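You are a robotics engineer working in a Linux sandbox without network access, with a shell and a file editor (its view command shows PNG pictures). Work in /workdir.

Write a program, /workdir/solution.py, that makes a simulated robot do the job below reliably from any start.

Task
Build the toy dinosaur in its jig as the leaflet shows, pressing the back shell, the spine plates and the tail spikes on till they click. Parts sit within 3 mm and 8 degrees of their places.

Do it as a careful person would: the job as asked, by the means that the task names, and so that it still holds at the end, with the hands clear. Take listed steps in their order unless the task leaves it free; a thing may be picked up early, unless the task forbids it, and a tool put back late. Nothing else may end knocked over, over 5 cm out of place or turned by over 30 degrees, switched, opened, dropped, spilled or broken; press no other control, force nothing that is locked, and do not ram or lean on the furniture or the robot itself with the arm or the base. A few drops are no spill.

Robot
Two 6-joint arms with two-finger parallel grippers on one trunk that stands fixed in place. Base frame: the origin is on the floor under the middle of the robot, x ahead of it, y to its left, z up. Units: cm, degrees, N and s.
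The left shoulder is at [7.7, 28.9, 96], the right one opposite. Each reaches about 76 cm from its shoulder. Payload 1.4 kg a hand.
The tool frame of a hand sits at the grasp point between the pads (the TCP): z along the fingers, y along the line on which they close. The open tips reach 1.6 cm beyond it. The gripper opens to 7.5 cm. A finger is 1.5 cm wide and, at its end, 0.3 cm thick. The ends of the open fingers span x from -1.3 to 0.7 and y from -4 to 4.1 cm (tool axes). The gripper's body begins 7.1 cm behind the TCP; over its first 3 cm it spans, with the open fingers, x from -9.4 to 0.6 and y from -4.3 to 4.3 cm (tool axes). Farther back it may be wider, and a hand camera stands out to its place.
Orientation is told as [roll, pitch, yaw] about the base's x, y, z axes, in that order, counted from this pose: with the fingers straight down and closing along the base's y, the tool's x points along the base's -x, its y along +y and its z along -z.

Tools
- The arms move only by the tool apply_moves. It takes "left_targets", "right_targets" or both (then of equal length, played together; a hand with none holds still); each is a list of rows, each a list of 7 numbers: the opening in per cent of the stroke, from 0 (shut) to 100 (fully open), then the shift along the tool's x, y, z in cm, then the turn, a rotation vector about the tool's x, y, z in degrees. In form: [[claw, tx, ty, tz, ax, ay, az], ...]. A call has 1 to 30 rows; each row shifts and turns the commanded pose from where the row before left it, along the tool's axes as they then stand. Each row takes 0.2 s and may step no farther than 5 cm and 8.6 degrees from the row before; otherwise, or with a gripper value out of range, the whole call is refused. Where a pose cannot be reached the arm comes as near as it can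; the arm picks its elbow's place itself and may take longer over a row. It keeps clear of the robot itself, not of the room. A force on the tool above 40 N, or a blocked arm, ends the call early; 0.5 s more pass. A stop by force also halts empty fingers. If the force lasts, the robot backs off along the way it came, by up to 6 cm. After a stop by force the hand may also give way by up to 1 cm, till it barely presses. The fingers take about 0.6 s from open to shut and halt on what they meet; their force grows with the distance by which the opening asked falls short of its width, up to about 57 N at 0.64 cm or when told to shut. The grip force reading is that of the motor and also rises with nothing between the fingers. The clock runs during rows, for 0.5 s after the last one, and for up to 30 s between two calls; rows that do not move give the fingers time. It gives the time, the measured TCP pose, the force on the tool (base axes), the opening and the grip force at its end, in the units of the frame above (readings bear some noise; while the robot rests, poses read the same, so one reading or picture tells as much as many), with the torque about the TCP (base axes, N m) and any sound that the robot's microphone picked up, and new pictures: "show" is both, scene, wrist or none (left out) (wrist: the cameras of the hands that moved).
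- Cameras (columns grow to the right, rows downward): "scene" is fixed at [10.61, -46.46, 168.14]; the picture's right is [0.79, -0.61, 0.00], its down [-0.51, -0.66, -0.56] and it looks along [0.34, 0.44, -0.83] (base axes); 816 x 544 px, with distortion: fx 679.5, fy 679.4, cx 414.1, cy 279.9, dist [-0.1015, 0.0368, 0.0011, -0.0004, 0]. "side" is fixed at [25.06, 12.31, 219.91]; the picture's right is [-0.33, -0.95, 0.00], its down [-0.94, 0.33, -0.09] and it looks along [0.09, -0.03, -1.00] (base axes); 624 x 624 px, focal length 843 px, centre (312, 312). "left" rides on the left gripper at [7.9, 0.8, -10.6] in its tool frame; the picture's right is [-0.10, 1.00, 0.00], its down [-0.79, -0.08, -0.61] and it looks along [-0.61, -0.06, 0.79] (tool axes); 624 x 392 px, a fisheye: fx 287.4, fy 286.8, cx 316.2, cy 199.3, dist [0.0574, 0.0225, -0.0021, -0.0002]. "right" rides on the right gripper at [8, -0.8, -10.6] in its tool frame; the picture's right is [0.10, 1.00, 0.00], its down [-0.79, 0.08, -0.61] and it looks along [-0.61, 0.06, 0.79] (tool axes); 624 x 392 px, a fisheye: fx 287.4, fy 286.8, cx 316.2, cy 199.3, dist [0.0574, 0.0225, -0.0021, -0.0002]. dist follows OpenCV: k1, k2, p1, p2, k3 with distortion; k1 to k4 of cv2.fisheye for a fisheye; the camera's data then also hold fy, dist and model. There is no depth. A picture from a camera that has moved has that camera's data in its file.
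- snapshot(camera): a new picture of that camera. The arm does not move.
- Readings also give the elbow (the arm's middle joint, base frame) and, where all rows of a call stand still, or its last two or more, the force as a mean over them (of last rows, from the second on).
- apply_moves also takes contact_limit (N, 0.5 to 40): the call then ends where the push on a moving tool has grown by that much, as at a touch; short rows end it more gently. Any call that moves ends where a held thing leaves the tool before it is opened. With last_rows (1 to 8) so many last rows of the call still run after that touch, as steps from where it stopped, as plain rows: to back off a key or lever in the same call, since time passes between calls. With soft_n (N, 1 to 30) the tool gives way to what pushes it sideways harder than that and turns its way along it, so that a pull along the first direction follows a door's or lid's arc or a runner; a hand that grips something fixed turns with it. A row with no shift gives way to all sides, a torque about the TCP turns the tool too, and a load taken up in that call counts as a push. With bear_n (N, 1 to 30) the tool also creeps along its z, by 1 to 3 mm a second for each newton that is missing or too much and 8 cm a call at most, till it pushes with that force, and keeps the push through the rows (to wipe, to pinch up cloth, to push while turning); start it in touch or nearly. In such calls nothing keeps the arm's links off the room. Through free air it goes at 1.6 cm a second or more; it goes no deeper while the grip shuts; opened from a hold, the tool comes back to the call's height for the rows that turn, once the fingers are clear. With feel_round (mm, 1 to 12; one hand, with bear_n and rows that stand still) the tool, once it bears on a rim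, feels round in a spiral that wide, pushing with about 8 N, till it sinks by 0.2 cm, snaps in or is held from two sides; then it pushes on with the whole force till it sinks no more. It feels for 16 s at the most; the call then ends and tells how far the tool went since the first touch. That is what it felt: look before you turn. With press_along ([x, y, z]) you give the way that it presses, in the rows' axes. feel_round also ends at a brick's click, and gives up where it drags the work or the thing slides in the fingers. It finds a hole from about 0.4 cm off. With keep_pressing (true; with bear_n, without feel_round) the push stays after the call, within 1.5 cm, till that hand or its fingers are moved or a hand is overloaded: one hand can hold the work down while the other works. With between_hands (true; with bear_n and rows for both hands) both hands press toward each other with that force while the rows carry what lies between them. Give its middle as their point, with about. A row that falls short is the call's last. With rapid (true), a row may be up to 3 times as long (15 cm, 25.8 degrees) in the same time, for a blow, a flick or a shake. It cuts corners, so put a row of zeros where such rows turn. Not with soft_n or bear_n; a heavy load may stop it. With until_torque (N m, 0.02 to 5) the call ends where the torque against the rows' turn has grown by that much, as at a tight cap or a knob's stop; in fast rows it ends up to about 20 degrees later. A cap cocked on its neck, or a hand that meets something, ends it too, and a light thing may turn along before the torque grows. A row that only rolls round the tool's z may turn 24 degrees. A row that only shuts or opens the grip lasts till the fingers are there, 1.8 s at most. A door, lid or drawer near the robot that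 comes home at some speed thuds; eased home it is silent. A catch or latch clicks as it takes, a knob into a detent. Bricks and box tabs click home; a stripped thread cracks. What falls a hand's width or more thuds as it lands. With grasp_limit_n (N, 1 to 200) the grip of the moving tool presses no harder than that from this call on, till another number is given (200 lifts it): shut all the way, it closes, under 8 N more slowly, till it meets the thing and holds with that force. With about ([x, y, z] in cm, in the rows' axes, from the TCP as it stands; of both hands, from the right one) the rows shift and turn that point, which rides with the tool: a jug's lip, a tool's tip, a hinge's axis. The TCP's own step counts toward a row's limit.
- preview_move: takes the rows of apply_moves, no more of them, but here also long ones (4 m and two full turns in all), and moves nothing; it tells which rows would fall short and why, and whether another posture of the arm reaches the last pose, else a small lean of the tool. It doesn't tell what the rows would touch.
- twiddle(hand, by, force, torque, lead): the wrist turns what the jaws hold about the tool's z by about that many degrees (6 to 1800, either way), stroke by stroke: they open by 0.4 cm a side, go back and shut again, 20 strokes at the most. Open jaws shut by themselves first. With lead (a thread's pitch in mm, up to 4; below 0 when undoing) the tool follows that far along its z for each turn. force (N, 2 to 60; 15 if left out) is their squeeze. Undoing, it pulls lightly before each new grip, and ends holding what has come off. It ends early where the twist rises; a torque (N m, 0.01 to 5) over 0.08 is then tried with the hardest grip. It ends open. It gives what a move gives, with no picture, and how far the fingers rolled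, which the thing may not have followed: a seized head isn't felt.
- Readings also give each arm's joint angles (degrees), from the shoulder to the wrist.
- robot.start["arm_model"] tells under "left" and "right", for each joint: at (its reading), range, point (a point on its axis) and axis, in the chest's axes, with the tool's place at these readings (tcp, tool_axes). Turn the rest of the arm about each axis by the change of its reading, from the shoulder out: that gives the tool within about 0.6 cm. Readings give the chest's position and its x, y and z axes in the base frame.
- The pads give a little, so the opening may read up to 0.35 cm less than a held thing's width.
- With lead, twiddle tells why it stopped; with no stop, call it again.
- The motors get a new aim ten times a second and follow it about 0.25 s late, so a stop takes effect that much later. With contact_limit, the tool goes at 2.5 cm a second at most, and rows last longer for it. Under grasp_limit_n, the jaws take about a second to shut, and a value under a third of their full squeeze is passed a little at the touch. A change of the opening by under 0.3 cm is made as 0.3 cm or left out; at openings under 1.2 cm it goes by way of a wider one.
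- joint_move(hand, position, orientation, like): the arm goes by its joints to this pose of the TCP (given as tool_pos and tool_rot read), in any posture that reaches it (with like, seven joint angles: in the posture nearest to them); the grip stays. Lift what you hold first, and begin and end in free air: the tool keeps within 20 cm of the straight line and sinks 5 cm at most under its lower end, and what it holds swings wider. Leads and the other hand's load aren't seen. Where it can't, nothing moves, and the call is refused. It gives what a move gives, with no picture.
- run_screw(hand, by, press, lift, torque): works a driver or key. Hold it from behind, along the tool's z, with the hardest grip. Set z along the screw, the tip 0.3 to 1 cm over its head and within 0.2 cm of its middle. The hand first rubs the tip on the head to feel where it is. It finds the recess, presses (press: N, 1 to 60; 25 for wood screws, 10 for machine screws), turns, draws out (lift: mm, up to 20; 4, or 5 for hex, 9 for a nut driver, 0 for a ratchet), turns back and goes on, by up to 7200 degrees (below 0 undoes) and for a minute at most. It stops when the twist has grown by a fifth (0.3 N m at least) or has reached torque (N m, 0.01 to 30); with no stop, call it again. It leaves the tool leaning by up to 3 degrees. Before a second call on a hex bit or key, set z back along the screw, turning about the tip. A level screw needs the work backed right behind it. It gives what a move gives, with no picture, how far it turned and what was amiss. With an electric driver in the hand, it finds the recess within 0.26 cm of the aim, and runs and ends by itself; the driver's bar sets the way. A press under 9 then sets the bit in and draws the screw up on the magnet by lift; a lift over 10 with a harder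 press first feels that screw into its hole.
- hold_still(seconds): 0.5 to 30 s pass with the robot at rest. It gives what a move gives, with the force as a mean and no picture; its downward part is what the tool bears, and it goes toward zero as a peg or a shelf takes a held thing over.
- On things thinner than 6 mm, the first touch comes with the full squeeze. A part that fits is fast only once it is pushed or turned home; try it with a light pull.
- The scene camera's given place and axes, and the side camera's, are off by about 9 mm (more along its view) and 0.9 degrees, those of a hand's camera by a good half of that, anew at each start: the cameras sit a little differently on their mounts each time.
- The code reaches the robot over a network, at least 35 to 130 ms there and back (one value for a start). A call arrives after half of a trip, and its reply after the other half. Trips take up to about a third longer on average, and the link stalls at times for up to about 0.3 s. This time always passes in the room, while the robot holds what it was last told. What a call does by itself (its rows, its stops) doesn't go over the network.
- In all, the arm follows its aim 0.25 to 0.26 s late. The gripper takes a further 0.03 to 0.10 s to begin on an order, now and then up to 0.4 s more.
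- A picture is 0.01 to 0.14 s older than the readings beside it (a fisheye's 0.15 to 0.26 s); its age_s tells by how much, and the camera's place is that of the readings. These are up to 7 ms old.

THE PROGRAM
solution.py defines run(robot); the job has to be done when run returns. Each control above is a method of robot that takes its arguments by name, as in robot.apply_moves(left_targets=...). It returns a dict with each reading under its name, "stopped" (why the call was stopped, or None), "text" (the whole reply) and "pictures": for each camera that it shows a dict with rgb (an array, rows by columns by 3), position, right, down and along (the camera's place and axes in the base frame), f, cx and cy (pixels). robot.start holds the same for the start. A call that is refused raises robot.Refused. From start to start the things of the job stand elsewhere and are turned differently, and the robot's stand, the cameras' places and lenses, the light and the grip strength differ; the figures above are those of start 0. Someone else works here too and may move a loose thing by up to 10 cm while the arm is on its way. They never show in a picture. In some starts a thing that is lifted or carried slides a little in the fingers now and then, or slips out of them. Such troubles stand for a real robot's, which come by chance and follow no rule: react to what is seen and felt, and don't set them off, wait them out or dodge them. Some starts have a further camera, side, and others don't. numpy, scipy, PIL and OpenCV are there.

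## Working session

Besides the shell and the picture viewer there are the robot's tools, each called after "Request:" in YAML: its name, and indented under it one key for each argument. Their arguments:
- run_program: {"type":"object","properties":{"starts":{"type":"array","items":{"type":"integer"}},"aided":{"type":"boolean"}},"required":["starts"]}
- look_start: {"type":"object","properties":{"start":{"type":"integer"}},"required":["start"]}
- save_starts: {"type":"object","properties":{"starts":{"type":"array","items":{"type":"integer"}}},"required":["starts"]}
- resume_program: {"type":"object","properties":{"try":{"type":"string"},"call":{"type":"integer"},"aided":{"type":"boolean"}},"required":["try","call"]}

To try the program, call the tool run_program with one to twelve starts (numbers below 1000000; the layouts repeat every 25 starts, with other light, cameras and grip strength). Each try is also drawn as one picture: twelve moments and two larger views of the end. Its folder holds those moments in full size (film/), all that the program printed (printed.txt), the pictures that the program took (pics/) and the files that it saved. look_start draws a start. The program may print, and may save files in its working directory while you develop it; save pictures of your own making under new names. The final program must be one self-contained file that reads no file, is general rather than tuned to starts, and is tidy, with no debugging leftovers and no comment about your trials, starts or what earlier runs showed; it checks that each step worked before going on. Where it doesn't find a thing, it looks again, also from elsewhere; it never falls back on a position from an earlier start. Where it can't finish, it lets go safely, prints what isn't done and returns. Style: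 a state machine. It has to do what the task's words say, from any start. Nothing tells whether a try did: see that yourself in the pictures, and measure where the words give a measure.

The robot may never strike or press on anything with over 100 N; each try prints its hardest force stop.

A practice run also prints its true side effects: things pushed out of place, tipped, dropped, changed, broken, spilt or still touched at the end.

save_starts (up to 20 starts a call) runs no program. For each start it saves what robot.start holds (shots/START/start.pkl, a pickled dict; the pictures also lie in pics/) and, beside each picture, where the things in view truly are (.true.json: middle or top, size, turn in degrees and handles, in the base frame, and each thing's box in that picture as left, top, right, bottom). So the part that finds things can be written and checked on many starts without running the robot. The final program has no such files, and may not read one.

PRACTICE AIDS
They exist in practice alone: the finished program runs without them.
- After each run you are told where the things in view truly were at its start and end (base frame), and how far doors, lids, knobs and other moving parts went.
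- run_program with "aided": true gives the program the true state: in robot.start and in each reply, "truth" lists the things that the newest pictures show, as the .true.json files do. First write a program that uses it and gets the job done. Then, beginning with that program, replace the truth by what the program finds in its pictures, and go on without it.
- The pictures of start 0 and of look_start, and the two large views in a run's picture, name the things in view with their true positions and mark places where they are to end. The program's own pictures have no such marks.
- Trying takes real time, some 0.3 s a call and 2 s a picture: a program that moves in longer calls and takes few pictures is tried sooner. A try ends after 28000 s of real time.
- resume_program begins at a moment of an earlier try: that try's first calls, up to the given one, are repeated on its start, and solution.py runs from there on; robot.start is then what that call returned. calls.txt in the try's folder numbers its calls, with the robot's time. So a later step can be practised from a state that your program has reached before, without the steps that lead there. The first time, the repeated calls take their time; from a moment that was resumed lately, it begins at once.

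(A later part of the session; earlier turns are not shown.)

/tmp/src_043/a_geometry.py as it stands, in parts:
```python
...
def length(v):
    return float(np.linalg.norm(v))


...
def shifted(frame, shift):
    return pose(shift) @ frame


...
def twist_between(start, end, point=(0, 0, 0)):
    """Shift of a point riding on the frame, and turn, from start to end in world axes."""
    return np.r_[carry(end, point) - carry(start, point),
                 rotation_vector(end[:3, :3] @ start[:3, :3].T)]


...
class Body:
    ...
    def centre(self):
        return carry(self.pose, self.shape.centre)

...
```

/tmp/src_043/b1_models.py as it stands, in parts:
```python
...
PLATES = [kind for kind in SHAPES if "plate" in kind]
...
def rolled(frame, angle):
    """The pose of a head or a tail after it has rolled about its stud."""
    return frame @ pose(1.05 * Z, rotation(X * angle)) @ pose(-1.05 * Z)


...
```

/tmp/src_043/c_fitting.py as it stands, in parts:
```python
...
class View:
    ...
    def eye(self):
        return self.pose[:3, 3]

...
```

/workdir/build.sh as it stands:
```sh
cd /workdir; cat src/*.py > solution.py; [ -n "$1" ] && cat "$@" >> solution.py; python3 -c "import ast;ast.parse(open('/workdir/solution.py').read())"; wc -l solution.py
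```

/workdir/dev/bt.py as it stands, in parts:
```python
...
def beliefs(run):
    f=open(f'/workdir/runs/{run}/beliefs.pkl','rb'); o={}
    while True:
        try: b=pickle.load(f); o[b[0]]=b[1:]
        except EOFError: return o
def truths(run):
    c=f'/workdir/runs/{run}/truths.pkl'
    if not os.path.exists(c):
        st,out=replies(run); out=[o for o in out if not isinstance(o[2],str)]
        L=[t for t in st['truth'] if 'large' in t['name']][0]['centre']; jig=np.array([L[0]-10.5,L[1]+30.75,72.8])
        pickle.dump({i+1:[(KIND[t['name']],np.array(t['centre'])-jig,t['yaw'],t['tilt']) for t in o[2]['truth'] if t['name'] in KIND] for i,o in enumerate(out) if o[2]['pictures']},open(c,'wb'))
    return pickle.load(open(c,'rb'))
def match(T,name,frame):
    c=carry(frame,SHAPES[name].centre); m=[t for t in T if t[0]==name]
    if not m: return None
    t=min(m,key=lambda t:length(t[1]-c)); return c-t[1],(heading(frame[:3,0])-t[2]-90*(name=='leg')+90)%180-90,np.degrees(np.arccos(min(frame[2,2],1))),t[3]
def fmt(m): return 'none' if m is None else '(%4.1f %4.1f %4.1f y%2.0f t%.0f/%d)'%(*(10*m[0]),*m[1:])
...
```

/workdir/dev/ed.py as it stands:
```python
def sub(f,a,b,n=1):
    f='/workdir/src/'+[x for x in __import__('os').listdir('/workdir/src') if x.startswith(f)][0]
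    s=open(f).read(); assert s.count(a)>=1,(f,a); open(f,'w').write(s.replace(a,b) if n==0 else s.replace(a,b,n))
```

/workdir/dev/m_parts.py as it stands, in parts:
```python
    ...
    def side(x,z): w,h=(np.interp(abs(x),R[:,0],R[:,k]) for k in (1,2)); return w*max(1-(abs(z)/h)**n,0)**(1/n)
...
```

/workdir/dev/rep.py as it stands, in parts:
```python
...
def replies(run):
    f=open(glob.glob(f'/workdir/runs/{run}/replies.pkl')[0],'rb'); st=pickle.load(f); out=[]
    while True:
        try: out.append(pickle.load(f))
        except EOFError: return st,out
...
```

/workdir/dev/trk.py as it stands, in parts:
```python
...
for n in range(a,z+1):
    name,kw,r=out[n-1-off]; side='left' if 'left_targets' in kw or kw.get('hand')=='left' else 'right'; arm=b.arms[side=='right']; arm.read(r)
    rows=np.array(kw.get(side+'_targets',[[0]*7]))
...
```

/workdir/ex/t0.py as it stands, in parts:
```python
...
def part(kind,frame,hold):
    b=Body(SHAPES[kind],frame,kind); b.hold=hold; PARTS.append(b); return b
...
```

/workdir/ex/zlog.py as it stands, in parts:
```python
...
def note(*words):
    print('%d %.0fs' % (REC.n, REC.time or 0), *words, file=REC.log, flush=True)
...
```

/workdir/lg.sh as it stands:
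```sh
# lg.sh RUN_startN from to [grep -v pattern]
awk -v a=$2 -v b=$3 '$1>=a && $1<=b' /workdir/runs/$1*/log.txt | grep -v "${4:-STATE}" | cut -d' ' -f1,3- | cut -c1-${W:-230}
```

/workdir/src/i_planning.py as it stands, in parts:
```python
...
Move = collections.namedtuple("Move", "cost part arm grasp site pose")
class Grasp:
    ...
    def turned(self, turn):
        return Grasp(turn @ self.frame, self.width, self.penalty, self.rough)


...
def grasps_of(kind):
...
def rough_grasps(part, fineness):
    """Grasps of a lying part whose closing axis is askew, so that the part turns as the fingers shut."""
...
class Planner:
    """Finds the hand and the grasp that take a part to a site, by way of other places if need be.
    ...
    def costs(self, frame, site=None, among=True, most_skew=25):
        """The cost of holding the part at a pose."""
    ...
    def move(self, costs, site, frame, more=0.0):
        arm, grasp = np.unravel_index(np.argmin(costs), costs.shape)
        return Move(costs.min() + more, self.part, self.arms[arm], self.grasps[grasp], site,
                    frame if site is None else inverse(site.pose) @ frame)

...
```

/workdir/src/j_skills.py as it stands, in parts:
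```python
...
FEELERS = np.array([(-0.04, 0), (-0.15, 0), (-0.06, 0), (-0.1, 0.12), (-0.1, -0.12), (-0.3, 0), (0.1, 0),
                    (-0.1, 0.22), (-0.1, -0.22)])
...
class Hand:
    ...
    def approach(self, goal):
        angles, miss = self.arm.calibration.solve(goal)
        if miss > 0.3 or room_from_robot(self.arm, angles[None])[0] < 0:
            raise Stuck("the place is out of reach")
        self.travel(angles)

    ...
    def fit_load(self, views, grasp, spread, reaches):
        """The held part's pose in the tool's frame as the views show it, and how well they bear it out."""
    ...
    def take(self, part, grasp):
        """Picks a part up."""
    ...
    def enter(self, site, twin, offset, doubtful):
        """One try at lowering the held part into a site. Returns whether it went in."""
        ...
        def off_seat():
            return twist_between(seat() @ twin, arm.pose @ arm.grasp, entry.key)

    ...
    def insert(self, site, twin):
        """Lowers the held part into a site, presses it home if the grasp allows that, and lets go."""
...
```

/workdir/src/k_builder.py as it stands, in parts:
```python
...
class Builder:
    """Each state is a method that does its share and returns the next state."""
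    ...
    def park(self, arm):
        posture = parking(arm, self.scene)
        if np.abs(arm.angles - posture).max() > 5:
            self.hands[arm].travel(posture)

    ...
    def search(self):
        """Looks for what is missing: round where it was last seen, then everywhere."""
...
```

```bash
cd /workdir/dev && cat > e1.py <<'E'
from ed import sub
sub('k','''        planner = Planner(self.scene, self.arms, part, grasps_of(part.name))
        start = planner.costs(part.pose, most_skew=60)
''','''        turns = [rolled(np.eye(4), -angle) for angle in np.arange(0, part.roll, np.copysign(30, part.roll))]
        planner = Planner(self.scene, self.arms, part, [grasp.turned(turn) for turn in turns for grasp in grasps_of(part.name)])
        start = planner.costs(part.pose, most_skew=60)
''')
E
python3 e1.py; cat > t_ht.py <<'E'
from bt import *
for f in sorted(glob.glob('/workdir/runs/04[13]*/log.txt')):
    run=f.split('/')[3]; B,T=beliefs(run),truths(run); kind=None; looks=[]
    for l in open(f):
        w=l.split()
        if not w[0].isdigit(): continue
        if w[2] in('PLAN','REPLAN'): kind=l.split(' to ')[1].split()[0]; first=True
        if w[2].startswith('look#'): looks.append(int(w[0]))
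        if w[2]=='enter' and kind in('head','tail') and first:
            first=False; n=looks[-1]; side,tool,parts=B[n]; held=[p for p in parts if p[2]]; be=[p for p in parts if p[0]=='belly']
            h=match(T[n],*held[0][:2]); b=match(T[n],*be[0][:2])
            m=re.search(r'> (\[.*?\]) (-?\d+) (\S+)(.*)',l)
            print(run[-2:],kind,side[0],m[1],m[3],'nf',m[4].count('f'),'held err',fmt(h),'belly err',fmt(b))
E
python3 t_ht.py
```

```text
60 head r [-0.3 -0.5 0.9|-0.2 -0.1 -0.0] b9 nf 0 held err (-0.4 -0.1 -0.6 y-0 t1/0) belly err ( 0.3  0.2  0.9 y-0 t0/0)
60 tail r [-1.3 0.2 -0.1|0.3 0.8 -0.2] b-1 nf 0 held err (-0.6  0.3 -0.1 y 0 t1/0) belly err ( 0.8 -1.0  0.9 y-0 t0/0)
60 tail r [3.0 1.2 0.6|0.6 -1.2 -0.4] b6 nf 0 held err none belly err (-0.9 -0.5  0.9 y-0 t0/0)
60 tail r [-1.2 0.3 0.1|-1.0 3.1 -0.1] b1 nf 0 held err none belly err ( 0.8 -1.3  1.0 y-0 t1/0)
60 tail r [1.6 0.0 0.6|-0.9 -0.9 0.4] b6 nf 0 held err none belly err (-0.8  0.1  1.0 y 0 t0/0)
60 tail l [0.2 -2.0 0.9|-0.5 0.2 0.1] b9 nf 0 held err none belly err (-1.1 -0.5  1.0 y 0 t0/0)
61 head l [0.2 -0.1 -0.5|0.2 -2.5 -0.1] b-5 nf 0 held err ( 0.4  0.9 -0.0 y 1 t1/1) belly err (-0.1  2.7  0.9 y-0 t0/0)
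61 tail r [-0.2 0.0 -0.3|-0.2 -0.4 -0.0] b-3 nf 0 held err (-0.5 -0.2 -0.6 y-0 t0/0) belly err ( 0.3 -1.0  0.9 y 0 t0/0)
61 tail r [1.1 1.7 -0.1|0.6 -1.0 0.6] b-1 nf 0 held err none belly err ( 0.7 -0.5  0.9 y-0 t0/0)
61 tail r [1.4 0.4 0.2|0.3 -0.7 -0.1] b2 nf 0 held err none belly err (-1.2 -0.9  0.9 y-1 t0/0)
61 tail l [-0.9 -0.2 1.0|-0.1 0.4 0.1] b10 nf 0 held err none belly err (-1.0 -2.2  1.0 y-1 t1/0)
61 tail l [0.1 -1.5 6.0|-0.5 0.8 -0.2] b56 nf 2 held err none belly err (-0.8 -2.0  1.0 y-1 t1/0)
62 head l [0.4 -0.2 0.1|0.4 1.5 -0.0] b1 nf 0 held err ( 0.4  0.1 -0.4 y 0 t2/2) belly err (-0.1  0.4  0.9 y 0 t0/0)
62 tail l [1.0 -0.5 0.9|-0.2 -0.4 0.1] b9 nf 0 held err ( 0.2 -0.0  0.4 y-0 t1/0) belly err ( 0.1  0.3  0.9 y 0 t1/0)
63 head r [0.7 0.5 15.1|0.7 0.4 0.0] b146 nf 8 held err ( 0.1 -0.1 -0.2 y 0 t0/1) belly err ( 0.3 -0.1  0.9 y 0 t1/0)
63 tail r [-0.0 -0.2 5.4|-0.3 -0.2 -0.0] b52 nf 0 held err (-0.3  0.8  0.3 y 0 t0/1) belly err ( 0.1 -0.0  0.9 y-0 t0/0)
63 tail r [0.9 -0.6 6.2|-0.5 -0.3 -0.2] b14 nf 0 held err none belly err (-0.4 -1.6  1.0 y 1 t1/0)
63 tail r [0.4 0.1 7.1|0.6 -1.6 0.2] b69 nf 8 held err none belly err (-1.0 -1.6  0.9 y-1 t1/0)
63 tail r [2.1 0.7 1.5|-0.1 -1.7 0.5] b15 nf 0 held err none belly err (-0.6 -2.3  1.0 y-0 t1/0)
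63 tail r [3.2 -0.9 0.5|-0.2 -2.0 0.1] b5 nf 0 held err none belly err (-0.6 -1.1  1.0 y-0 t1/0)
64 head l [1.2 -0.3 -0.1|0.5 -0.4 -0.1] b-1 nf 0 held err ( 0.9  0.3 -0.1 y-0 t0/1) belly err ( 0.1  1.8  0.9 y-0 t0/0)
64 tail l [2.6 -1.1 -0.7|-1.0 -0.6 0.1] b-7 nf 0 held err (-0.2 -0.3  0.1 y 0 t0/0) belly err (-0.2 -0.8  1.0 y-0 t0/0)
64 tail r [1.5 0.0 0.9|-0.3 -0.6 -0.2] b9 nf 0 held err none belly err (-1.5 -0.5  1.0 y-0 t0/0)
64 tail r [0.6 0.3 0.4|-0.6 0.8 -0.0] b4 nf 0 held err none belly err ( 0.9 -1.3  1.0 y-0 t1/0)
64 tail l [0.4 0.1 0.4|-0.6 -0.7 0.2] b4 nf 0 held err none belly err (-0.9 -1.3  1.0 y-0 t0/0)
64 tail l [0.2 0.7 1.9|0.5 -0.7 -0.1] b19 nf 0 held err none belly err (-0.3  0.4  1.0 y 0 t0/0)
65 head l [-0.3 0.0 0.9|-0.1 -0.9 0.0] b9 nf 0 held err (-0.2 -0.3 -0.5 y 0 t0/1) belly err ( 0.4  1.0  0.9 y 0 t0/0)
65 tail r [1.4 1.2 17.3|0.2 -0.6 -0.0] HIGH nf 0 held err ( 0.1 -0.2 -0.2 y-1 t0/1) belly err ( 0.1  2.0  0.9 y 0 t0/0)
66 head l [0.5 -0.2 1.1|0.1 -0.7 -0.1] b11 nf 0 held err ( 0.1 -0.1  0.4 y-0 t1/0) belly err ( 0.2  0.5  0.9 y-0 t0/0)
66 tail l [0.2 0.2 15.7|-0.2 -0.1 0.1] b155 nf 8 held err ( 0.9  0.5 -0.5 y 0 t1/0) belly err ( 0.5  0.4  0.9 y-0 t0/0)
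66 tail l [1.9 0.8 6.4|-0.1 -0.8 0.4] b63 nf 8 held err none belly err (-1.5 -3.1  1.1 y-0 t1/0)
66 tail l [1.4 0.2 0.5|-0.1 -1.2 0.3] b5 nf 0 held err none belly err (-1.1 -2.9  1.1 y-1 t1/0)
66 tail l [0.7 -0.7 0.6|-1.0 -0.5 0.0] b6 nf 0 held err none belly err (-1.2 -2.8  1.2 y-0 t1/0)
66 tail l [-0.1 -0.7 5.8|-1.0 -0.4 0.3] b6 nf 0 held err none belly err (-1.4 -3.1  1.1 y-1 t1/0)
67 head l [0.3 -0.5 0.6|0.5 0.1 0.1] b6 nf 0 held err (-0.2  0.8 -0.3 y 0 t0/0) belly err (-0.0 -0.0  1.0 y 0 t0/0)
67 tail r [-1.0 0.7 -1.2|-0.4 0.1 -0.4] b-12 nf 0 held err (-0.1  0.5  0.3 y-0 t1/1) belly err (-0.0 -1.8  1.0 y 0 t1/0)
68 head r [1.3 1.7 0.6|0.6 0.1 -0.0] b6 nf 0 held err (-0.3 -0.7  0.0 y 1 t0/0) belly err ( 0.4 -0.7  1.0 y-0 t0/0)
68 tail r [0.4 -0.1 -0.2|-0.3 -0.4 -0.2] b-2 nf 0 held err (-0.2 -0.4  0.3 y-0 t0/1) belly err ( 0.7 -1.4  1.0 y 1 t0/0)
68 tail r [1.5 1.0 6.0|0.4 -0.5 0.2] b55 nf 1 held err none belly err (-0.2 -2.0  1.0 y 0 t1/0)
68 tail r [1.5 -1.2 1.4|-0.3 -1.0 -0.5] b14 nf 0 held err none belly err (-1.9 -1.0  1.0 y-1 t0/0)
68 tail r [1.6 0.4 0.2|1.2 -0.6 -0.4] b2 nf 0 held err none belly err (-0.9 -2.0  0.9 y-1 t0/0)
68 tail r [0.8 -1.0 1.2|-0.7 -1.1 -0.5] b12 nf 0 held err none belly err (-1.0 -1.9  0.9 y-1 t1/0)
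69 head l [-0.4 -0.3 1.6|0.2 2.4 -0.0] b16 nf 0 held err (-0.3 -0.2  0.7 y-0 t3/2) belly err (-0.2  0.1  0.9 y-0 t0/0)
69 tail r [0.4 1.9 0.0|0.0 0.6 0.1] b0 nf 0 held err ( 0.5  0.3  0.4 y-0 t1/1) belly err (-0.2 -1.3  0.9 y-0 t0/0)
69 tail l [1.1 -0.3 0.1|-0.1 -1.3 0.4] b1 nf 0 held err none belly err (-1.4 -1.0  1.0 y 0 t0/0)
69 tail l [-0.1 -0.5 0.7|-0.3 -0.4 -0.0] b7 nf 0 held err none belly err (-0.8 -1.1  1.0 y 0 t0/0)
69 tail r [1.0 0.9 1.2|0.2 -0.8 -0.3] b12 nf 0 held err none belly err (-0.6 -1.4  0.9 y 0 t1/0)
69 tail r [0.6 0.4 0.6|-0.5 -0.8 -0.2] b6 nf 0 held err none belly err (-1.1 -1.7  0.9 y 0 t1/0)
70 head l [0.2 -0.6 0.7|0.5 2.6 -0.1] b7 nf 0 held err (-0.1 -0.2  0.8 y-0 t3/3) belly err ( 0.3 -0.1  0.9 y-0 t0/0)
70 tail r [0.8 1.7 -0.3|-0.2 -0.9 0.0] b-3 nf 0 held err (-0.4  0.6 -0.2 y 1 t1/1) belly err ( 0.4 -1.5  0.9 y-0 t0/0)
70 tail r [0.6 0.0 -0.0|0.1 -0.4 0.1] b-0 nf 0 held err none belly err (-0.6 -0.4  1.0 y 1 t0/0)
70 tail l [-0.1 1.2 0.1|0.3 -0.9 0.4] b1 nf 0 held err none belly err (-1.2 -1.7  1.0 y 0 t0/0)
70 tail r [0.7 -0.1 0.8|0.6 -0.4 -0.4] b8 nf 0 held err none belly err (-1.6 -1.5  0.9 y 0 t0/0)
71 head l [0.3 -1.0 0.3|-0.2 0.8 -0.1] b3 nf 0 held err ( 0.6  0.8  0.4 y 0 t0/1) belly err ( 0.3  1.6  1.0 y 1 t0/0)
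71 tail l [0.9 -0.5 0.7|-0.4 0.3 -0.1] b7 nf 0 held err ( 0.9  1.6  0.4 y 1 t0/0) belly err ( 0.5 -0.0  0.9 y-0 t0/0)
71 tail r [0.1 -1.0 6.4|0.1 0.5 0.1] b2 nf 0 held err none belly err (-0.3 -1.8  0.9 y-0 t0/0)
71 tail r [1.4 -0.1 0.8|0.6 -0.2 0.1] b8 nf 0 held err none belly err ( 0.3 -1.2  1.0 y-0 t1/0)
71 tail r [-1.3 -0.2 6.1|-0.7 0.5 0.1] b57 nf 1 held err none belly err (-1.3 -0.0  0.9 y-3 t1/0)
71 tail r [0.2 1.5 0.3|0.6 -0.7 -0.0] b3 nf 0 held err none belly err (-0.8 -0.7  1.0 y-0 t0/0)
73 head l [0.4 -0.3 1.1|-0.3 1.3 -0.1] b11 nf 0 held err ( 0.4  0.6  0.8 y-0 t1/1) belly err ( 0.3  1.7  0.9 y-0 t0/0)
73 tail r [0.2 0.4 14.5|0.2 -0.2 0.0] b129 nf 6 held err (-0.5  0.2 -0.9 y 0 t0/1) belly err (-0.0  1.8  0.9 y 1 t0/0)
73 tail r [2.0 -0.2 0.5|-0.1 -0.9 -0.5] b5 nf 0 held err none belly err (-0.8 -0.7  1.0 y-0 t0/0)
73 tail r [1.1 0.5 0.8|0.3 -0.1 -0.3] b8 nf 0 held err none belly err (-1.4 -1.2  1.0 y-0 t0/0)
73 tail r [0.4 0.5 1.0|-0.0 -0.2 0.1] b10 nf 0 held err none belly err (-1.5 -0.8  1.0 y-0 t0/0)
73 tail r [1.3 0.4 6.0|0.2 -1.0 -0.0] b55 nf 1 held err none belly err (-1.3 -0.9  1.0 y-1 t0/0)
74 head l [1.8 -1.1 0.3|-0.2 0.5 -0.0] b3 nf 0 held err ( 0.2  0.4 -0.0 y-0 t1/1) belly err ( 0.5  1.0  1.0 y-0 t0/0)
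74 tail r [-0.3 0.1 0.2|-0.3 0.6 0.0] b2 nf 0 held err (-0.3 -0.4 -0.3 y-0 t1/1) belly err (-0.5 -1.1  0.9 y 1 t0/0)
74 tail r [0.5 2.1 0.2|0.6 -0.6 0.6] b2 nf 0 held err none belly err (-0.3 -1.1  1.0 y 0 t1/0)
74 tail r [5.2 0.9 4.6|-0.7 -2.5 -0.2] b40 nf 5 held err none belly err (-0.8 -2.2  1.0 y 0 t0/0)
74 tail r [-0.5 -0.7 1.9|-0.3 0.6 -0.2] b19 nf 0 held err none belly err ( 0.3 -1.5  1.0 y-0 t1/0)
74 tail r [2.4 0.6 0.5|0.5 -1.3 -0.5] b5 nf 0 held err none belly err (-0.3 -1.1  1.0 y 0 t0/0)
75 head l [-0.1 -0.3 1.2|0.0 0.3 -0.0] b12 nf 0 held err ( 0.3  0.1 -0.5 y-0 t1/0) belly err (-0.5  0.2  0.9 y-0 t0/0)
75 tail r [0.8 1.5 -0.1|0.1 0.0 0.1] b-1 nf 0 held err (-0.1  0.6 -0.6 y-0 t1/1) belly err ( 0.4 -1.2  1.0 y-0 t0/0)
75 tail r [0.6 0.6 5.4|0.1 -0.9 0.4] b47 nf 3 held err none belly err (-1.1  0.2  1.0 y 0 t1/0)
75 tail r [3.3 0.9 0.1|0.3 -1.4 -0.1] b1 nf 0 held err none belly err (-0.5 -1.7  1.0 y 0 t0/0)
75 tail r [0.9 0.5 0.9|0.4 -0.4 0.1] b9 nf 0 held err none belly err (-1.6 -0.6  1.0 y-0 t1/0)
75 tail r [0.8 0.3 0.7|0.5 -0.1 -0.2] b7 nf 0 held err none belly err (-1.4 -1.7  1.0 y-1 t0/0)
76 head l [0.4 -0.1 10.2|-0.2 -0.4 -0.1] b97 nf 8 held err (-0.2  0.1  0.1 y-1 t0/1) belly err ( 0.2  2.9  0.9 y 0 t0/0)
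76 tail l [-0.8 -0.0 0.7|-0.9 -0.2 0.4] b7 nf 0 held err ( 0.4 -0.4  0.9 y-0 t0/1) belly err (-0.1 -0.3  0.9 y-0 t0/0)
76 tail r [0.6 0.2 1.3|0.1 -0.2 -0.2] b13 nf 0 held err none belly err (-1.2 -0.8  0.9 y-1 t0/0)
76 tail r [-0.0 0.4 7.6|0.0 -0.5 -0.0] b9 nf 0 held err none belly err (-0.8 -1.0  1.0 y-1 t0/0)
76 tail r [2.1 0.0 0.7|0.4 -1.7 -0.3] b7 nf 0 held err none belly err (-0.5 -1.3  1.0 y-1 t0/0)
76 tail r [1.7 0.4 1.1|-0.4 -0.9 -0.3] b11 nf 0 held err none belly err (-0.7 -1.8  1.0 y-1 t0/0)
77 head l [0.5 0.0 1.7|-0.2 1.3 0.0] b17 nf 0 held err ( 0.3  0.5  0.7 y-1 t2/3) belly err ( 0.3  0.4  0.9 y 0 t0/0)
77 tail r [0.7 1.1 -0.7|-0.3 -1.1 -0.1] b-7 nf 0 held err ( 0.7 -0.1  0.3 y 0 t1/1) belly err (-0.3 -1.7  0.9 y 0 t0/0)
77 tail r [0.8 -0.2 0.5|0.2 -0.5 0.1] b5 nf 0 held err none belly err ( 0.2 -1.5  1.0 y-0 t0/0)
77 tail r [0.6 0.0 0.9|0.7 -0.4 0.0] b9 nf 0 held err none belly err ( 0.6 -1.2  1.0 y-0 t1/0)
77 tail r [-1.2 -1.2 5.6|-0.2 -0.8 -0.1] b0 nf 0 held err none belly err (-1.2 -0.3  0.9 y-1 t1/0)
77 tail r [1.8 1.5 0.4|0.9 -0.9 0.0] b4 nf 0 held err none belly err (-1.0 -1.6  1.0 y-1 t0/0)
78 head l [0.4 0.3 0.7|0.5 -0.5 -0.0] b7 nf 0 held err (-0.3 -1.0  0.4 y-1 t0/1) belly err ( 0.5  0.3  0.9 y 0 t0/0)
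78 tail l [-0.1 0.4 15.6|-0.6 -2.8 0.1] b155 nf 8 held err ( 0.0  0.1 -0.6 y-0 t2/3) belly err (-0.3 -0.3  0.9 y-0 t0/0)
78 tail r [0.7 -0.0 -0.2|0.3 0.4 -0.0] b-2 nf 0 held err none belly err ( 0.2 -1.0  1.0 y 1 t0/0)
78 tail r [-0.3 -0.1 0.1|0.2 -0.3 -0.1] b1 nf 0 held err none belly err (-0.5 -0.6  1.0 y-0 t0/0)
78 tail l [-0.2 0.5 0.6|-0.5 -0.6 0.0] b6 nf 0 held err none belly err (-1.4 -1.8  1.1 y 0 t1/0)
78 tail l [-1.0 2.0 6.5|-0.2 0.2 0.2] b60 nf 8 held err none belly err (-1.2 -2.0  1.1 y 0 t1/0)
79 head l [1.6 -0.7 1.4|-0.7 -0.7 -0.2] b14 nf 0 held err (-0.3  0.1  0.5 y 0 t1/1) belly err ( 0.5 -0.2  1.0 y 0 t0/0)
79 tail l [1.4 -0.8 0.8|-0.8 -0.1 -0.1] b8 nf 0 held err ( 0.1  1.2 -0.8 y 1 t0/1) belly err (-0.1 -0.7  1.0 y 1 t0/0)
79 tail r [1.3 0.2 0.4|0.4 -1.3 -0.4] b4 nf 0 held err none belly err (-1.8 -1.3  0.9 y-1 t0/0)
79 tail r [1.0 -0.5 1.0|-0.6 -1.0 -0.3] b10 nf 0 held err none belly err (-0.8 -1.9  1.0 y-1 t0/0)
79 tail r [1.3 -0.2 1.0|-0.6 -0.5 -0.4] b10 nf 0 held err none belly err (-2.0 -1.3  1.0 y-1 t0/0)
80 head l [1.8 -0.9 1.6|-0.4 -0.5 -0.2] b16 nf 0 held err ( 0.0 -0.1  0.5 y-0 t1/1) belly err (-0.0 -0.1  1.0 y 0 t0/0)
80 tail l [-0.2 1.0 1.0|-0.3 0.1 -0.1] b10 nf 0 held err ( 0.1  0.8  0.2 y-0 t1/1) belly err ( 0.6 -0.5  0.9 y-0 t0/0)
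81 head r [-0.0 0.5 13.2|0.1 0.3 -0.1] b123 nf 5 held err ( 1.3 -3.0 -1.7 y-1 t0/2) belly err ( 0.2 -0.1  0.9 y-0 t0/0)
81 tail r [-0.3 -0.5 12.3|-0.0 2.0 1.0] b106 nf 6 held err ( 0.3 -0.5  0.1 y-0 t1/1) belly err ( 0.2 -1.7  0.9 y-1 t1/0)
81 tail r [0.1 -0.1 0.1|0.7 0.5 0.2] b1 nf 0 held err none belly err (-0.6 -0.9  1.0 y 1 t1/0)
81 tail r [-0.4 0.9 6.1|0.7 -0.7 0.4] b56 nf 8 held err none belly err (-0.8  0.3  1.0 y 1 t1/0)
81 tail r [-0.6 0.1 0.7|0.6 -0.5 -0.0] b7 nf 0 held err none belly err (-2.3 -0.2  1.1 y-0 t0/0)
81 tail r [0.6 0.3 0.1|0.3 -0.7 0.0] b1 nf 0 held err none belly err (-1.0 -1.5  1.0 y-1 t0/0)
82 head l [-0.6 0.3 1.2|0.4 -0.1 -0.5] b12 nf 0 held err (-0.2  0.4  1.0 y 0 t0/0) belly err ( 0.1  0.1  0.9 y-0 t1/0)
82 tail l [-0.4 -0.8 1.1|-0.1 -0.2 -0.0] b11 nf 0 held err ( 0.4  1.1  0.3 y-0 t1/1) belly err (-0.1  0.1  0.9 y 0 t0/0)
82 tail r [1.5 -0.1 1.8|-0.1 -0.3 -0.4] b18 nf 0 held err none belly err (-0.3  1.3  1.0 y-0 t0/0)
82 tail r [-0.6 -0.8 0.5|-0.1 0.4 -0.1] b5 nf 0 held err none belly err (-0.6  1.0  0.9 y 1 t0/0)
82 tail l [-1.1 -0.4 5.9|-0.4 -0.3 -0.1] b54 nf 2 held err none belly err (-1.1 -2.6  1.1 y-0 t1/0)
83 head l [0.8 -0.3 1.0|-0.1 -0.2 -0.0] b10 nf 0 held err ( 0.1 -0.8  0.2 y 0 t1/1) belly err ( 0.1  0.5  0.9 y 0 t0/0)
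83 tail l [0.3 -0.1 0.1|-0.5 -0.1 0.0] b1 nf 0 held err ( 0.0  0.3  0.9 y 0 t0/0) belly err ( 0.3  0.6  1.0 y 0 t0/0)
83 tail r [0.2 -1.0 1.4|-0.4 -1.1 0.1] b14 nf 0 held err none belly err (-0.3 -0.8  1.0 y 0 t1/0)
83 tail r [1.9 0.1 6.3|-0.2 0.8 -0.1] b50 nf 6 held err none belly err ( 0.6 -2.1 -0.0 y-0 t1/1)
83 tail l [-0.3 -0.6 0.6|-0.2 -0.1 0.0] b6 nf 0 held err none belly err (-1.4 -3.1  1.1 y-1 t1/0)
83 tail l [-0.4 -0.4 5.8|0.1 -0.2 0.0] b50 nf 8 held err none belly err (-1.5 -3.1  1.0 y-1 t1/0)
84 head l [1.1 -1.5 1.1|-0.5 0.2 -0.1] b11 nf 0 held err (-0.1  0.3  0.4 y 0 t0/0) belly err ( 0.8  1.3  0.9 y-0 t0/0)
84 tail r [0.8 0.7 0.1|-0.2 0.3 -0.1] b1 nf 0 held err (-0.0  0.1  0.4 y-0 t1/1) belly err (-0.1 -1.3  1.0 y 1 t0/0)
84 tail r [-0.9 0.6 4.9|0.4 0.6 0.1] b-1 nf 0 held err none belly err (-1.0 -1.8  1.0 y 2 t1/0)
84 tail r [2.0 1.3 0.0|-0.4 -1.3 0.3] b0 nf 0 held err none belly err (-1.2 -1.3  1.0 y 1 t0/0)
84 tail r [1.9 0.1 0.6|-0.9 -0.6 0.8] b6 nf 0 held err none belly err (-1.9 -0.2  0.9 y-2 t1/0)
84 tail r [0.6 1.5 -0.9|0.2 -1.1 0.6] b-9 nf 0 held err none belly err (-1.4 -3.0  1.0 y-1 t1/0)
```

```bash
cd /workdir/dev && cat > t_ht2.py <<'E'
import glob,re,sys
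for f in sorted(glob.glob('/workdir/runs/0[34]*/log.txt')):
    run=f.split('/')[3]
    if run[:3]<'035': continue
    kind=None; seq=[]
    def flush():
        if kind in('head','tail','leg','belly','back') and (len(seq)>1 or any('f' in s for s in seq)): print(run[:3],run[-2:],kind,*seq)
    for l in open(f):
        w=l.split()
        if not w[0].isdigit(): continue
        if w[2] in('PLAN','REPLAN'):
            flush(); t=l.split(' to ')[1].split(); kind=t[0] if t[1]!='spike' else None; seq=[]
        if w[2]=='enter':
            m=re.search(r'> \[(\S+) (\S+) (\S+)\|.*?\] (-?\d+) (\S+)(.*)',l)
            if m:
                bs=re.findall(r' b(-?\d+)',l); nf=len(re.findall(r' f-?\d',l))
                seq.append('%s'%m[3]+('f%d>%s'%(nf,bs[-1]) if nf else 'H' if 'HIGH' in l else '>'+bs[-1]))
    flush()
E
python3 t_ht2.py
```

```text
Traceback (most recent call last):
  File "/workdir/dev/t_ht2.py", line 10, in <module>
    if not w[0].isdigit(): continue
           ~^^^
IndexError: list index out of range
```

```bash
cd /workdir/dev && sed -i 's/if not w\[0\].isdigit(): continue/if len(w)<3 or not w[0].isdigit(): continue/' t_ht2.py && python3 t_ht2.py | cut -c1-150 | tail -45
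```

```text
038 48 back 9.6f16>102 8.3f16>88 7.9f16>88 0.6>6
038 49 leg 9.2f8>87 0.1>1
038 50 tail -0.1>-1 -0.0>-0
038 51 back 9.5f16>98 1.8>18
038 52 leg 8.7f8>-9
038 52 back 9.2f16>72 6.0>24
038 54 tail 13.4f4>62
038 55 tail 17.2H 0.7>7
038 59 back 8.9f14>51 7.2f16>53 3.9>27
041 60 back 6.5f1>21
041 63 head 15.1f8>147 0.8>8
041 65 tail 17.3H 1.5>15
041 66 tail 15.7f8>158 1.0>10
041 68 back 10.2f16>85 2.5>23
041 70 back 7.1f16>83 1.9>19
041 71 back 9.0f12>54
043 73 leg 9.2f2>-0 -0.0>-0
043 73 tail 14.5f6>80
043 73 back 6.6f16>70 2.0>20
043 76 head 10.2f8>-7
043 76 back 9.0f16>105 2.0>20
043 78 tail 15.6f8>156 -0.0>-0
043 79 leg 8.4>6 7.8f2>-5 -0.8>-8
043 80 leg 10.7f1>9
043 81 head 13.2f5>95 12.4>54
043 81 tail 12.3f6>9
043 82 leg 10.0>-3 -0.2>-2
```

```bash
cd /workdir/dev && cat > e1.py <<'E'
from ed import sub
sub('j','''    def enter(self, site, twin, offset, doubtful):
        """One try at lowering the held part into a site. Returns whether it went in."""''','''    def enter(self, site, twin, count):
        """One more try at lowering the held part into a site. Returns whether it went in."""''')
sub('j','''        hosts = [] if site.host is None else [site.host.part]
        self.approach(''','''        hosts, small = [] if site.host is None else [site.host.part], arm.held.name in ("spike", *PLATES)
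        offset = FEELERS[count] if small and not site.rolls else (FEELERS[count] - FEELERS[0]) * 0.7
        rubs = not site.rolls and (small or count > 1)  # a large part tends to drag the belly along
        doubtful = count % 3 == (0 if arm.held.name == "spike" else 2)
        self.approach(''')
sub('j','if off_seat()[2] > entry.inside - 0.05 and not site.rolls:','if rubs and off_seat()[2] > entry.inside - 0.05:')
sub('j','''        rubs = part.name in ("spike", *PLATES) and not site.rolls
        for count, offset in enumerate(FEELERS if rubs else (FEELERS - FEELERS[0]) * 0.7):
            inside = self.enter(site, twin, offset, count % 3 == (0 if part.name == "spike" else 2))
''','''        for count in range(len(FEELERS)):
            inside = self.enter(site, twin, count)
''')
E
python3 e1.py; cd ..; W=135 bash lg.sh 043_start83 1640 2060 | grep -v "look#\|  lower\|held\|lifted" | head -60; W=200 bash lg.sh 043_start82 1412 1430 | tail -8
```

```text
1643   enter 17,15,34 4,-2,-3 > [0.8 -0.1 -1.4|-0.1 -0.4 0.1] 0 b-14 b-14 [0.8 -0.1 -1.4|-0.1 -0.4 0.1] 2.1
1645   seat [0.9 0.1 -0.3|-0.0 -0.6 0.2] axes [ 1.  0. -0.]
1652 PLAN small plate on the head left cost 2.7 from [-0.2 -8.4  7.4] to small plate on the head [ 0. -0.  0.]  [[0.0, 1.0, 0.0], [0.26
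1666   at grasp [0.4 -0.7 -1.2|-0.6 -0.4 0.1]
1668   width 0.4 of 0.5 force 57.8
1669   grasp [-1.8 -1.3 -3.2|1.6 0.2 -0.1] glimpse [-0.1 -0.0 -0.1|0.2 0.1 -0.1]
1684   EXAMINE 2 0.70 [-0.3 1.1 -0.3|-0.0 -4.5 0.7] [0.65 0.69 0.61 0.65 0.69 0.6  0.65 0.66 0.61]
1697   enter 2,-2,21 -12,-1,1 > [-0.4 -0.3 6.5|-0.3 0.3 0.0] -44 HIGH
1718   enter -1,3,22 -8,5,1 > [-0.0 0.8 6.5|0.0 0.2 0.1] -45 HIGH
1731   EXAMINE 2 0.75 [-0.1 0.2 -0.0|0.1 -0.5 0.1] [0.74 0.77 0.7  0.75 0.76 0.72 0.74 0.77 0.7 ]
1748   enter -9,1,5 -7,-0,0 > [-0.1 0.2 6.4|0.0 0.2 -0.3] -43 HIGH
1771   enter 7,-2,24 -11,6,4 > [-1.3 0.9 6.6|0.2 0.0 -0.1] -43 HIGH
1796   enter -9,2,21 -15,3,4 > [1.7 0.4 1.1|-0.1 -0.2 0.0] -37 b11 b11 [1.7 0.4 1.1|-0.1 -0.2 0.0] 4.0
1798   seat [0.6 -0.8 1.8|-0.1 -0.1 0.2] axes [ 0. -1. -0.]
1806   press 32 [-8.5 1.7 -12.5|0.5 2.0 -0.3] [3.0, -0.5, 27.8] []
1823   EXAMINE 2 0.74 [-0.0 0.2 -0.1|-0.3 -0.7 -0.1] [0.72 0.68 0.7  0.72 0.71 0.7  0.72 0.73 0.69]
1845   enter 6,0,4 -4,1,-11 > [1.3 1.7 1.1|-0.4 -0.5 -0.0] -46 b11 b11 [1.3 1.7 1.1|-0.4 -0.5 -0.0] 4.1
1847   seat [2.2 1.5 1.8|-0.5 -0.5 -1.4] axes [ 0. -1. -0.]
1855   press 32 [-7.7 1.2 -12.8|0.3 2.0 -0.2] [2.6, -1.4, 27.9] []
1878   enter -27,3,13 -14,1,-2 > [-0.7 -1.2 6.7|-0.2 0.2 0.1] -41 HIGH
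1900   enter -1,5,5 -6,-11,1 > [-1.5 -0.4 6.4|-0.5 0.1 0.1] -43 HIGH
1912   EXAMINE 2 0.75 [0.0 0.1 0.0|0.0 0.1 0.0] [0.75 0.73 0.71 0.75 0.72 0.71 0.75 0.72 0.72]
1926   enter -3,-1,13 -2,-0,2 > [5.3 -0.1 6.3|-0.0 -0.8 0.0] -26 HIGH
1929 MISHAP the small plate does not go in 
1935 REPLAN cost 11.8 to medium plate on the tail [ 0. -0.  0.]
1957   enter 4,-4,16 4,-1,-4 > [1.5 -0.3 -0.4|-0.5 -0.4 0.1] -16 b-4 b-4 [1.5 -0.3 -0.4|-0.5 -0.4 0.1] 2.2
1959   seat [0.4 1.2 3.8|-0.5 -0.5 0.2] axes [ 0. -1.  0.]
1976   enter 21,-8,30 7,1,-8 > [0.8 0.6 6.1|-0.0 -0.2 -0.0] -42 HIGH
1984   EXAMINE 2 0.70 [0.5 0.0 -0.7|0.1 3.1 -0.2] [0.67 0.57 0.64 0.71 0.54 0.65 0.67 0.55 0.64]
2010   enter 5,1,12 2,2,-8 > [0.3 0.5 -1.1|-0.3 -0.0 -0.0] -24 b-11 b-11 [0.3 0.5 -1.1|-0.3 -0.0 -0.0] 3.6
2012   seat [-0.2 -0.3 3.3|-0.4 -0.1 0.0] axes [ 0. -1.  0.]
2019 PLAN small plate on the head left cost 2.5 from [-0.  -8.5  7.4] to small plate on the head [0. 0. 0.]  [[0.0, 1.0, 0.0], [0.26, 0
2031   at grasp [-1.1 0.4 -2.2|0.6 -0.9 0.1]
2033   width 0.4 of 0.5 force 57.6
2034   grasp [-1.2 -0.5 -1.9|-0.0 -0.2 -1.2] glimpse [0.2 -0.1 -0.1|0.0 0.4 -0.1]
2049   EXAMINE 2 0.67 [-0.1 0.5 -0.2|0.2 0.6 0.4] [0.66 0.65 0.66 0.66 0.64 0.65 0.67 0.62 0.67]
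1416   lifted? 0.72 0.46 [-1.2 3.3 10.8|8.1 -6.6 -0.0]
1420  look#1420 0.81 [-0.2 -0.0 0.2|-0.0 0.0 -0.0] | head 0.79 [2.0 -1.7 -0.0|0.4 -1.2 0.7] | belly 0.71 [-0.2 1.1 -0.1|-0.1 0.0 0.1]
1420   held 0.38 [1.8 -1.3 -0.7|0.9 -1.2 -1.0] w 0.4
1421   ! apply_moves None None 
1421 MISHAP the arm found no way 
1427 REPLAN cost 6.0 to small plate on the head [ 0. -0.  0.]
1430  look#1430 0.80 [-0.2 0.6 0.1|0.0 0.0 0.1] | head 0.82 [0.0 0.0 -0.0|-0.1 0.0 -0.0] | belly 0.69 [-0.1 -0.2 -0.0|0.1 0.2 -0.1]
1430   held 0.48 [1.7 -1.2 -0.8|0.6 -0.0 -1.0] w 0.4
```

```bash
cd /workdir/dev && python3 bt.py 043_start83 1660 2110 all | awk 'NR%3==1' | cut -c1-120 | head -30; cd ..; W=135 bash lg.sh 043_start83 2050 2140 | grep -v "look#\|  lower\|held\|lifted" | head; python3 - <<'E'
import sys; sys.path.insert(0,'/workdir/dev')
from rep import *
st,out=replies('043_start82'); out=[o for o in out if not isinstance(o[2],str)]
print(out[1420][2]['text'][:400]); print(len(out[1420][1].get('left_targets',[])), out[1420][1].keys())
E
```

```text
1662 l head (-1.6 -1.3 -0.6 y 1 t0/0) 
1676 l held ( 1.3  1.2 -0.9 y 0 t0/1) head (-0.1  0.2 -0.6 y 0 t1/0) 
1690 l held ( 0.2  0.0 -1.1 y-1 t0/4) head (-0.0  0.3 -0.6 y-0 t1/0) 
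1723 l held ( 0.5  0.4  0.4 y-1 t1/5) head (-0.6  0.8 -0.6 y-0 t1/0) 
1737 l held ( 0.6 -0.6 -0.7 y-1 t0/5) head (-0.5  0.9 -0.6 y-0 t0/0) 
1775 l held ( 0.5 -0.4  0.4 y-1 t1/4) head (-0.2  0.7 -0.6 y-0 t1/0) 
1798 l held ( 0.9  0.5  0.0 y-0 t0/5) head ( 0.2  1.5 -0.6 y 0 t3/2) seat [0.6 -0.8 1.8|-0.1 -0.1 0.2] axes [ 0. -
1819 r head (-0.2  0.4 -0.6 y-0 t1/0) 
1847 l held (-0.1  0.9 -0.3 y-1 t1/5) head (-0.3 -0.9 -0.5 y 0 t9/1) 
1865 l held ( 0.3 -0.7  0.2 y-1 t0/5) head (-0.4 -0.1 -0.6 y-0 t1/0) 
1891 l held ( 0.1  0.4 -1.8 y-1 t0/5) head (-0.1  0.6 -0.5 y 0 t0/0) 
1909 l held (-0.0  0.2 -0.8 y-1 t1/5) head ( 0.0  0.7 -0.6 y 0 t1/0) 
1938 l held ( 1.7 -0.2  0.0 y-1 t0/5) tail ( 0.1 -1.1  0.0 y-0 t0/0) 
1959 l held ( 0.2 -0.3  0.0 y-1 t1/4) tail ( 0.0 -1.9 -1.0 y-0 t1/3) seat [0.4 1.2 3.8|-0.5 -0.5 0.2] axes [ 0. -1
1969 l held ( 0.1 -0.6 -0.9 y-0 t1/5) tail ( 0.6 -0.4  0.0 y-1 t1/0) 
1983 l held ( 1.0 -0.1 -1.0 y-1 t1/5) tail ( 0.6 -0.4  0.0 y 1 t1/0) 
2012 l held ( 0.9 -0.2 -0.0 y-1 t0/3) tail ( 0.2 -0.5 -1.0 y-1 t0/1) seat [-0.2 -0.3 3.3|-0.4 -0.1 0.0] axes [ 0. 
2022 l head ( 0.2  0.8 -0.5 y 0 t0/0) 
2037 l held ( 0.1 -0.8  0.5 y 1 t1/1) head ( 0.2  0.8 -0.5 y 0 t0/0) 
2046 l held (-0.4 -0.1 -0.9 y 1 t0/1) head (-0.2  0.4 -0.6 y-0 t1/0) 
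2071 l held ( 0.1 -0.3 -0.9 y 1 t0/1) head ( 0.1  0.3 -0.6 y 0 t1/0) seat [-0.4 -0.1 1.4|-0.2 -0.2 -0.2] axes [-0.
2090 r tail (-0.1 -1.6  0.0 y-0 t1/0) 
2109 r held ( 0.4 -0.1 -1.2 y 0 t0/0) tail (-0.2 -0.1 -0.1 y 0 t1/0) 
2069   enter -2,-1,9 -2,-2,-4 > [0.5 -0.1 0.2|-0.2 -0.2 0.3] -41 b2 b2 [0.5 -0.1 0.2|-0.2 -0.2 0.3] 5.4
2071   seat [-0.4 -0.1 1.4|-0.2 -0.2 -0.2] axes [-0. -1.  0.]
2074   ! apply_moves None snap 
2074   press 17 [-3.3 0.6 -5.3|0.1 0.8 -0.0] [1.8, -0.6, 15.5] ['snap']
2086 PLAN medium plate on the tail right cost 12.6 from [ 10.5 -35.8   2.1] to small plate on the tail [0. 0. 0.]  [[1.0, 0.0, 0.0], [0
2101   at grasp [-0.1 0.1 0.2|-0.9 0.2 -0.1]
2102   width 1.94 of 2.1 force 58.0
2103   grasp [-0.2 0.0 0.4|-0.7 -0.3 1.3] glimpse [0.3 -0.0 -0.5|0.1 -0.3 0.2]
2113   EXAMINE 2 0.69 [-0.8 -0.1 0.2|0.1 -2.4 0.0] [0.69 0.68 0.71 0.69 0.68 0.7  0.69 0.68 0.69]
2133   enter -3,-8,19 -6,-13,-24 > [1.3 0.5 -0.5|-0.3 -0.6 -0.1] -52 b-5 b-5 [1.3 0.5 -0.5|-0.3 -0.6 -0.1] 4.2
time: 1643.1
left_tool_pos: [51.3, 23.99, 85.97]
left_tool_rot: [0.2, -19.3, -93.5]
left_wrist_force: [0.8, -1.7, 2.5]
left_ft_torque: [0.05, 0.04, 0.02]
left_width: 0.4
left_grasp_force: 57.8
left_joint angles: [5.9, 44.6, 0.0, 68.9, 65.4, 70.7, -87.4]
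left_elbow: [26.4, 27.91, 114.82]
right_tool_pos: [16.11, -39.45, 124.2]
right_tool_rot: [-32.3, -56.4, -3.0]
right_wrist_force: [0.2, 0.2, -2.1]

0 dict_keys(['right_targets', 'show'])
```

```bash
cd /workdir/dev && cat > t_ex.py <<'E'
from bt import *
for f in sorted(glob.glob('/workdir/runs/04[13]*/log.txt')):
    run=f.split('/')[3]; B,T=beliefs(run),truths(run); ns=sorted(B)
    for l in open(f):
        if 'EXAMINE' not in l: continue
        n=int(l.split()[0]); m=re.search(r'EXAMINE 2 (\S+) \[(.*?)\|(.*?)\] \[(.*?)\]',l); sh,tu,qs=(np.array(m[k].split(),float) for k in (2,3,4))
        if length(tu)<3: continue
        o=[]
        for k in (max(x for x in ns if x<=n and B[x][0]==B[max(y for y in ns if y<=n)][0]),min([x for x in ns if x>n],default=n)):
            held=[p for p in B[k][2] if p[2]]
            if held and (mm:=match(T[k],*held[0][:2])): o.append('%.0f/%d'%mm[2:]+'(%.1f)'%(10*length(mm[0]))); name=held[0][0]
        if o: print(run[-2:],n,name[:2],'%.1fmm %.0fdeg'%(length(sh),length(tu)),'q0 %.2f best %.2f'%(qs[::3].max(),qs.max()),*o)
E
python3 t_ex.py
```

```text
64 799 la 1.0mm 3deg q0 0.80 best 0.80 1/2(0.7) 0/1(0.7)
65 762 sm 2.6mm 4deg q0 0.69 best 0.69 0/1(2.5) 1/5(1.5)
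65 1428 la 2.4mm 3deg q0 0.69 best 0.70 62/62(2.4)
67 1106 la 1.3mm 5deg q0 0.70 best 0.70 0/1(1.9) 1/4(1.3)
67 1401 sm 1.5mm 6deg q0 0.78 best 0.78 0/3(0.8) 0/3(0.9)
67 1516 sm 1.7mm 7deg q0 0.67 best 0.68 1/1(1.2) 1/4(1.5)
67 2355 sm 5.1mm 5deg q0 0.27 best 0.35 2/2(0.1) 1/4(7.8)
67 2432 sm 4.5mm 5deg q0 0.51 best 0.52 0/5(6.4) 90/89(2.0)
67 2443 sm 1.5mm 3deg q0 0.58 best 0.58 90/89(1.3)
68 1136 sm 0.4mm 4deg q0 0.66 best 0.71 0/1(0.9) 0/5(1.2)
71 1285 me 1.3mm 4deg q0 0.77 best 0.77 0/1(0.9) 1/4(1.2)
71 1381 me 1.6mm 3deg q0 0.84 best 0.84 1/2(2.9) 0/2(1.5)
71 1509 sm 1.1mm 4deg q0 0.77 best 0.77 0/0(1.0) 0/2(0.9)
71 1819 sm 1.6mm 4deg q0 0.80 best 0.82 1/2(1.1) 0/1(1.2)
71 1873 sm 2.6mm 4deg q0 0.80 best 0.80 1/3(2.2) 0/2(0.4)
74 1283 sm 0.4mm 4deg q0 0.69 best 0.70 0/2(0.7) 0/2(0.2)
77 1375 sm 1.4mm 6deg q0 0.73 best 0.73 0/5(1.0) 0/5(0.5)
79 1268 me 0.4mm 3deg q0 0.82 best 0.83 1/2(0.9) 0/1(0.8)
80 2398 me 6.4mm 4deg q0 0.29 best 0.31 1/130(5.2) 1/130(5.3)
80 2581 me 2.5mm 5deg q0 0.35 best 0.39 0/133(5.1) 0/133(6.1)
80 2668 me 1.9mm 4deg q0 0.35 best 0.40 1/133(5.5) 0/133(5.8)
80 2777 me 2.7mm 4deg q0 0.37 best 0.39 1/128(5.2) 0/132(4.2)
82 1368 sm 1.2mm 3deg q0 0.67 best 0.67 1/2(1.2) 0/1(1.2)
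82 1434 sm 1.6mm 3deg q0 0.60 best 0.60 1/1(2.4) 0/3(2.8)
82 1540 me 1.5mm 5deg q0 0.69 best 0.69 0/2(0.5) 0/3(0.7)
83 1622 sm 0.6mm 4deg q0 0.78 best 0.78 0/0(1.0) 0/2(1.6)
83 1684 sm 1.2mm 5deg q0 0.65 best 0.69 0/1(1.8) 0/4(1.1)
83 1984 sm 0.9mm 3deg q0 0.71 best 0.71 1/5(1.4) 0/4(1.2)
```

```bash
cd /workdir/dev && cat > e1.py <<'E'
from ed import sub
sub('j','def fit_load(self, views, grasp, spread, reaches):','def fit_load(self, views, grasp, spread, reaches, sway=4):')
sub('j','[1, 3 + 4 * spread, 1]','[1, sway, 1]')
sub('j','''        fits = [self.fit_load(views, start, 0.5, (12, 6, 3)) for start in starts]
''','''        fits = [self.fit_load(views, start, 0.5, (12, 6, 3), 5) for start in starts]
''')
sub('j','''        grasp, quality = self.fit_load(views, grasp, 0.5, (4, 3))
''','''        slip, sway = twist_between(arm.grasp, grasp, centre), 5
        if arm.held.name in PLATES and length(slip[3:]) < 8:  # a plate's outline does not tell so slight a turn
            grasp, sway = shifted(arm.grasp, slip[:3]), 1
        grasp, quality = self.fit_load(views, grasp, 0.5, (4, 3), sway)
''')
E
python3 e1.py; cd ..; cat > ex/exp15.py <<'E'


LIMIT = 600
def experiment(b):
    sc = b.scene
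    experiment.k = getattr(experiment, 'k', 0) + 1
    if sc.last_seen: return b.search
    loose = [p for p in sc.parts if p.name == 'spike']
    note('SPIKES', [p.centre.round(1) for p in loose])
    if experiment.k < 6:
        b.move = Move(0, loose[0], None, None, None, None)
        return b.shove
    if experiment.k < 8:
        plate = [p for p in sc.parts if p.name == 'small plate'][0]; home = plate.site
        pl = Planner(sc, b.arms, plate, grasps_of(plate.name)); m = pl.move(pl.costs(plate.pose, home), home, plate.pose)
        b.park(m.arm.partner); hand = b.hands[m.arm]
        hand.take(plate, m.grasp); hand.glimpse = None; hand.insert(home, m.pose)
        spike = loose[0]
        pl = Planner(sc, b.arms, spike, rough_grasps(spike, 1)); m = pl.move(pl.costs(spike.pose), None, spike.pose)
        b.park(m.arm.partner); b.hands[m.arm].take(spike, m.grasp)
    return b.finish
Builder.choose = experiment
E
bash build.sh ex/zlog.py ex/exp15.py
```

```text
2955 solution.py
```

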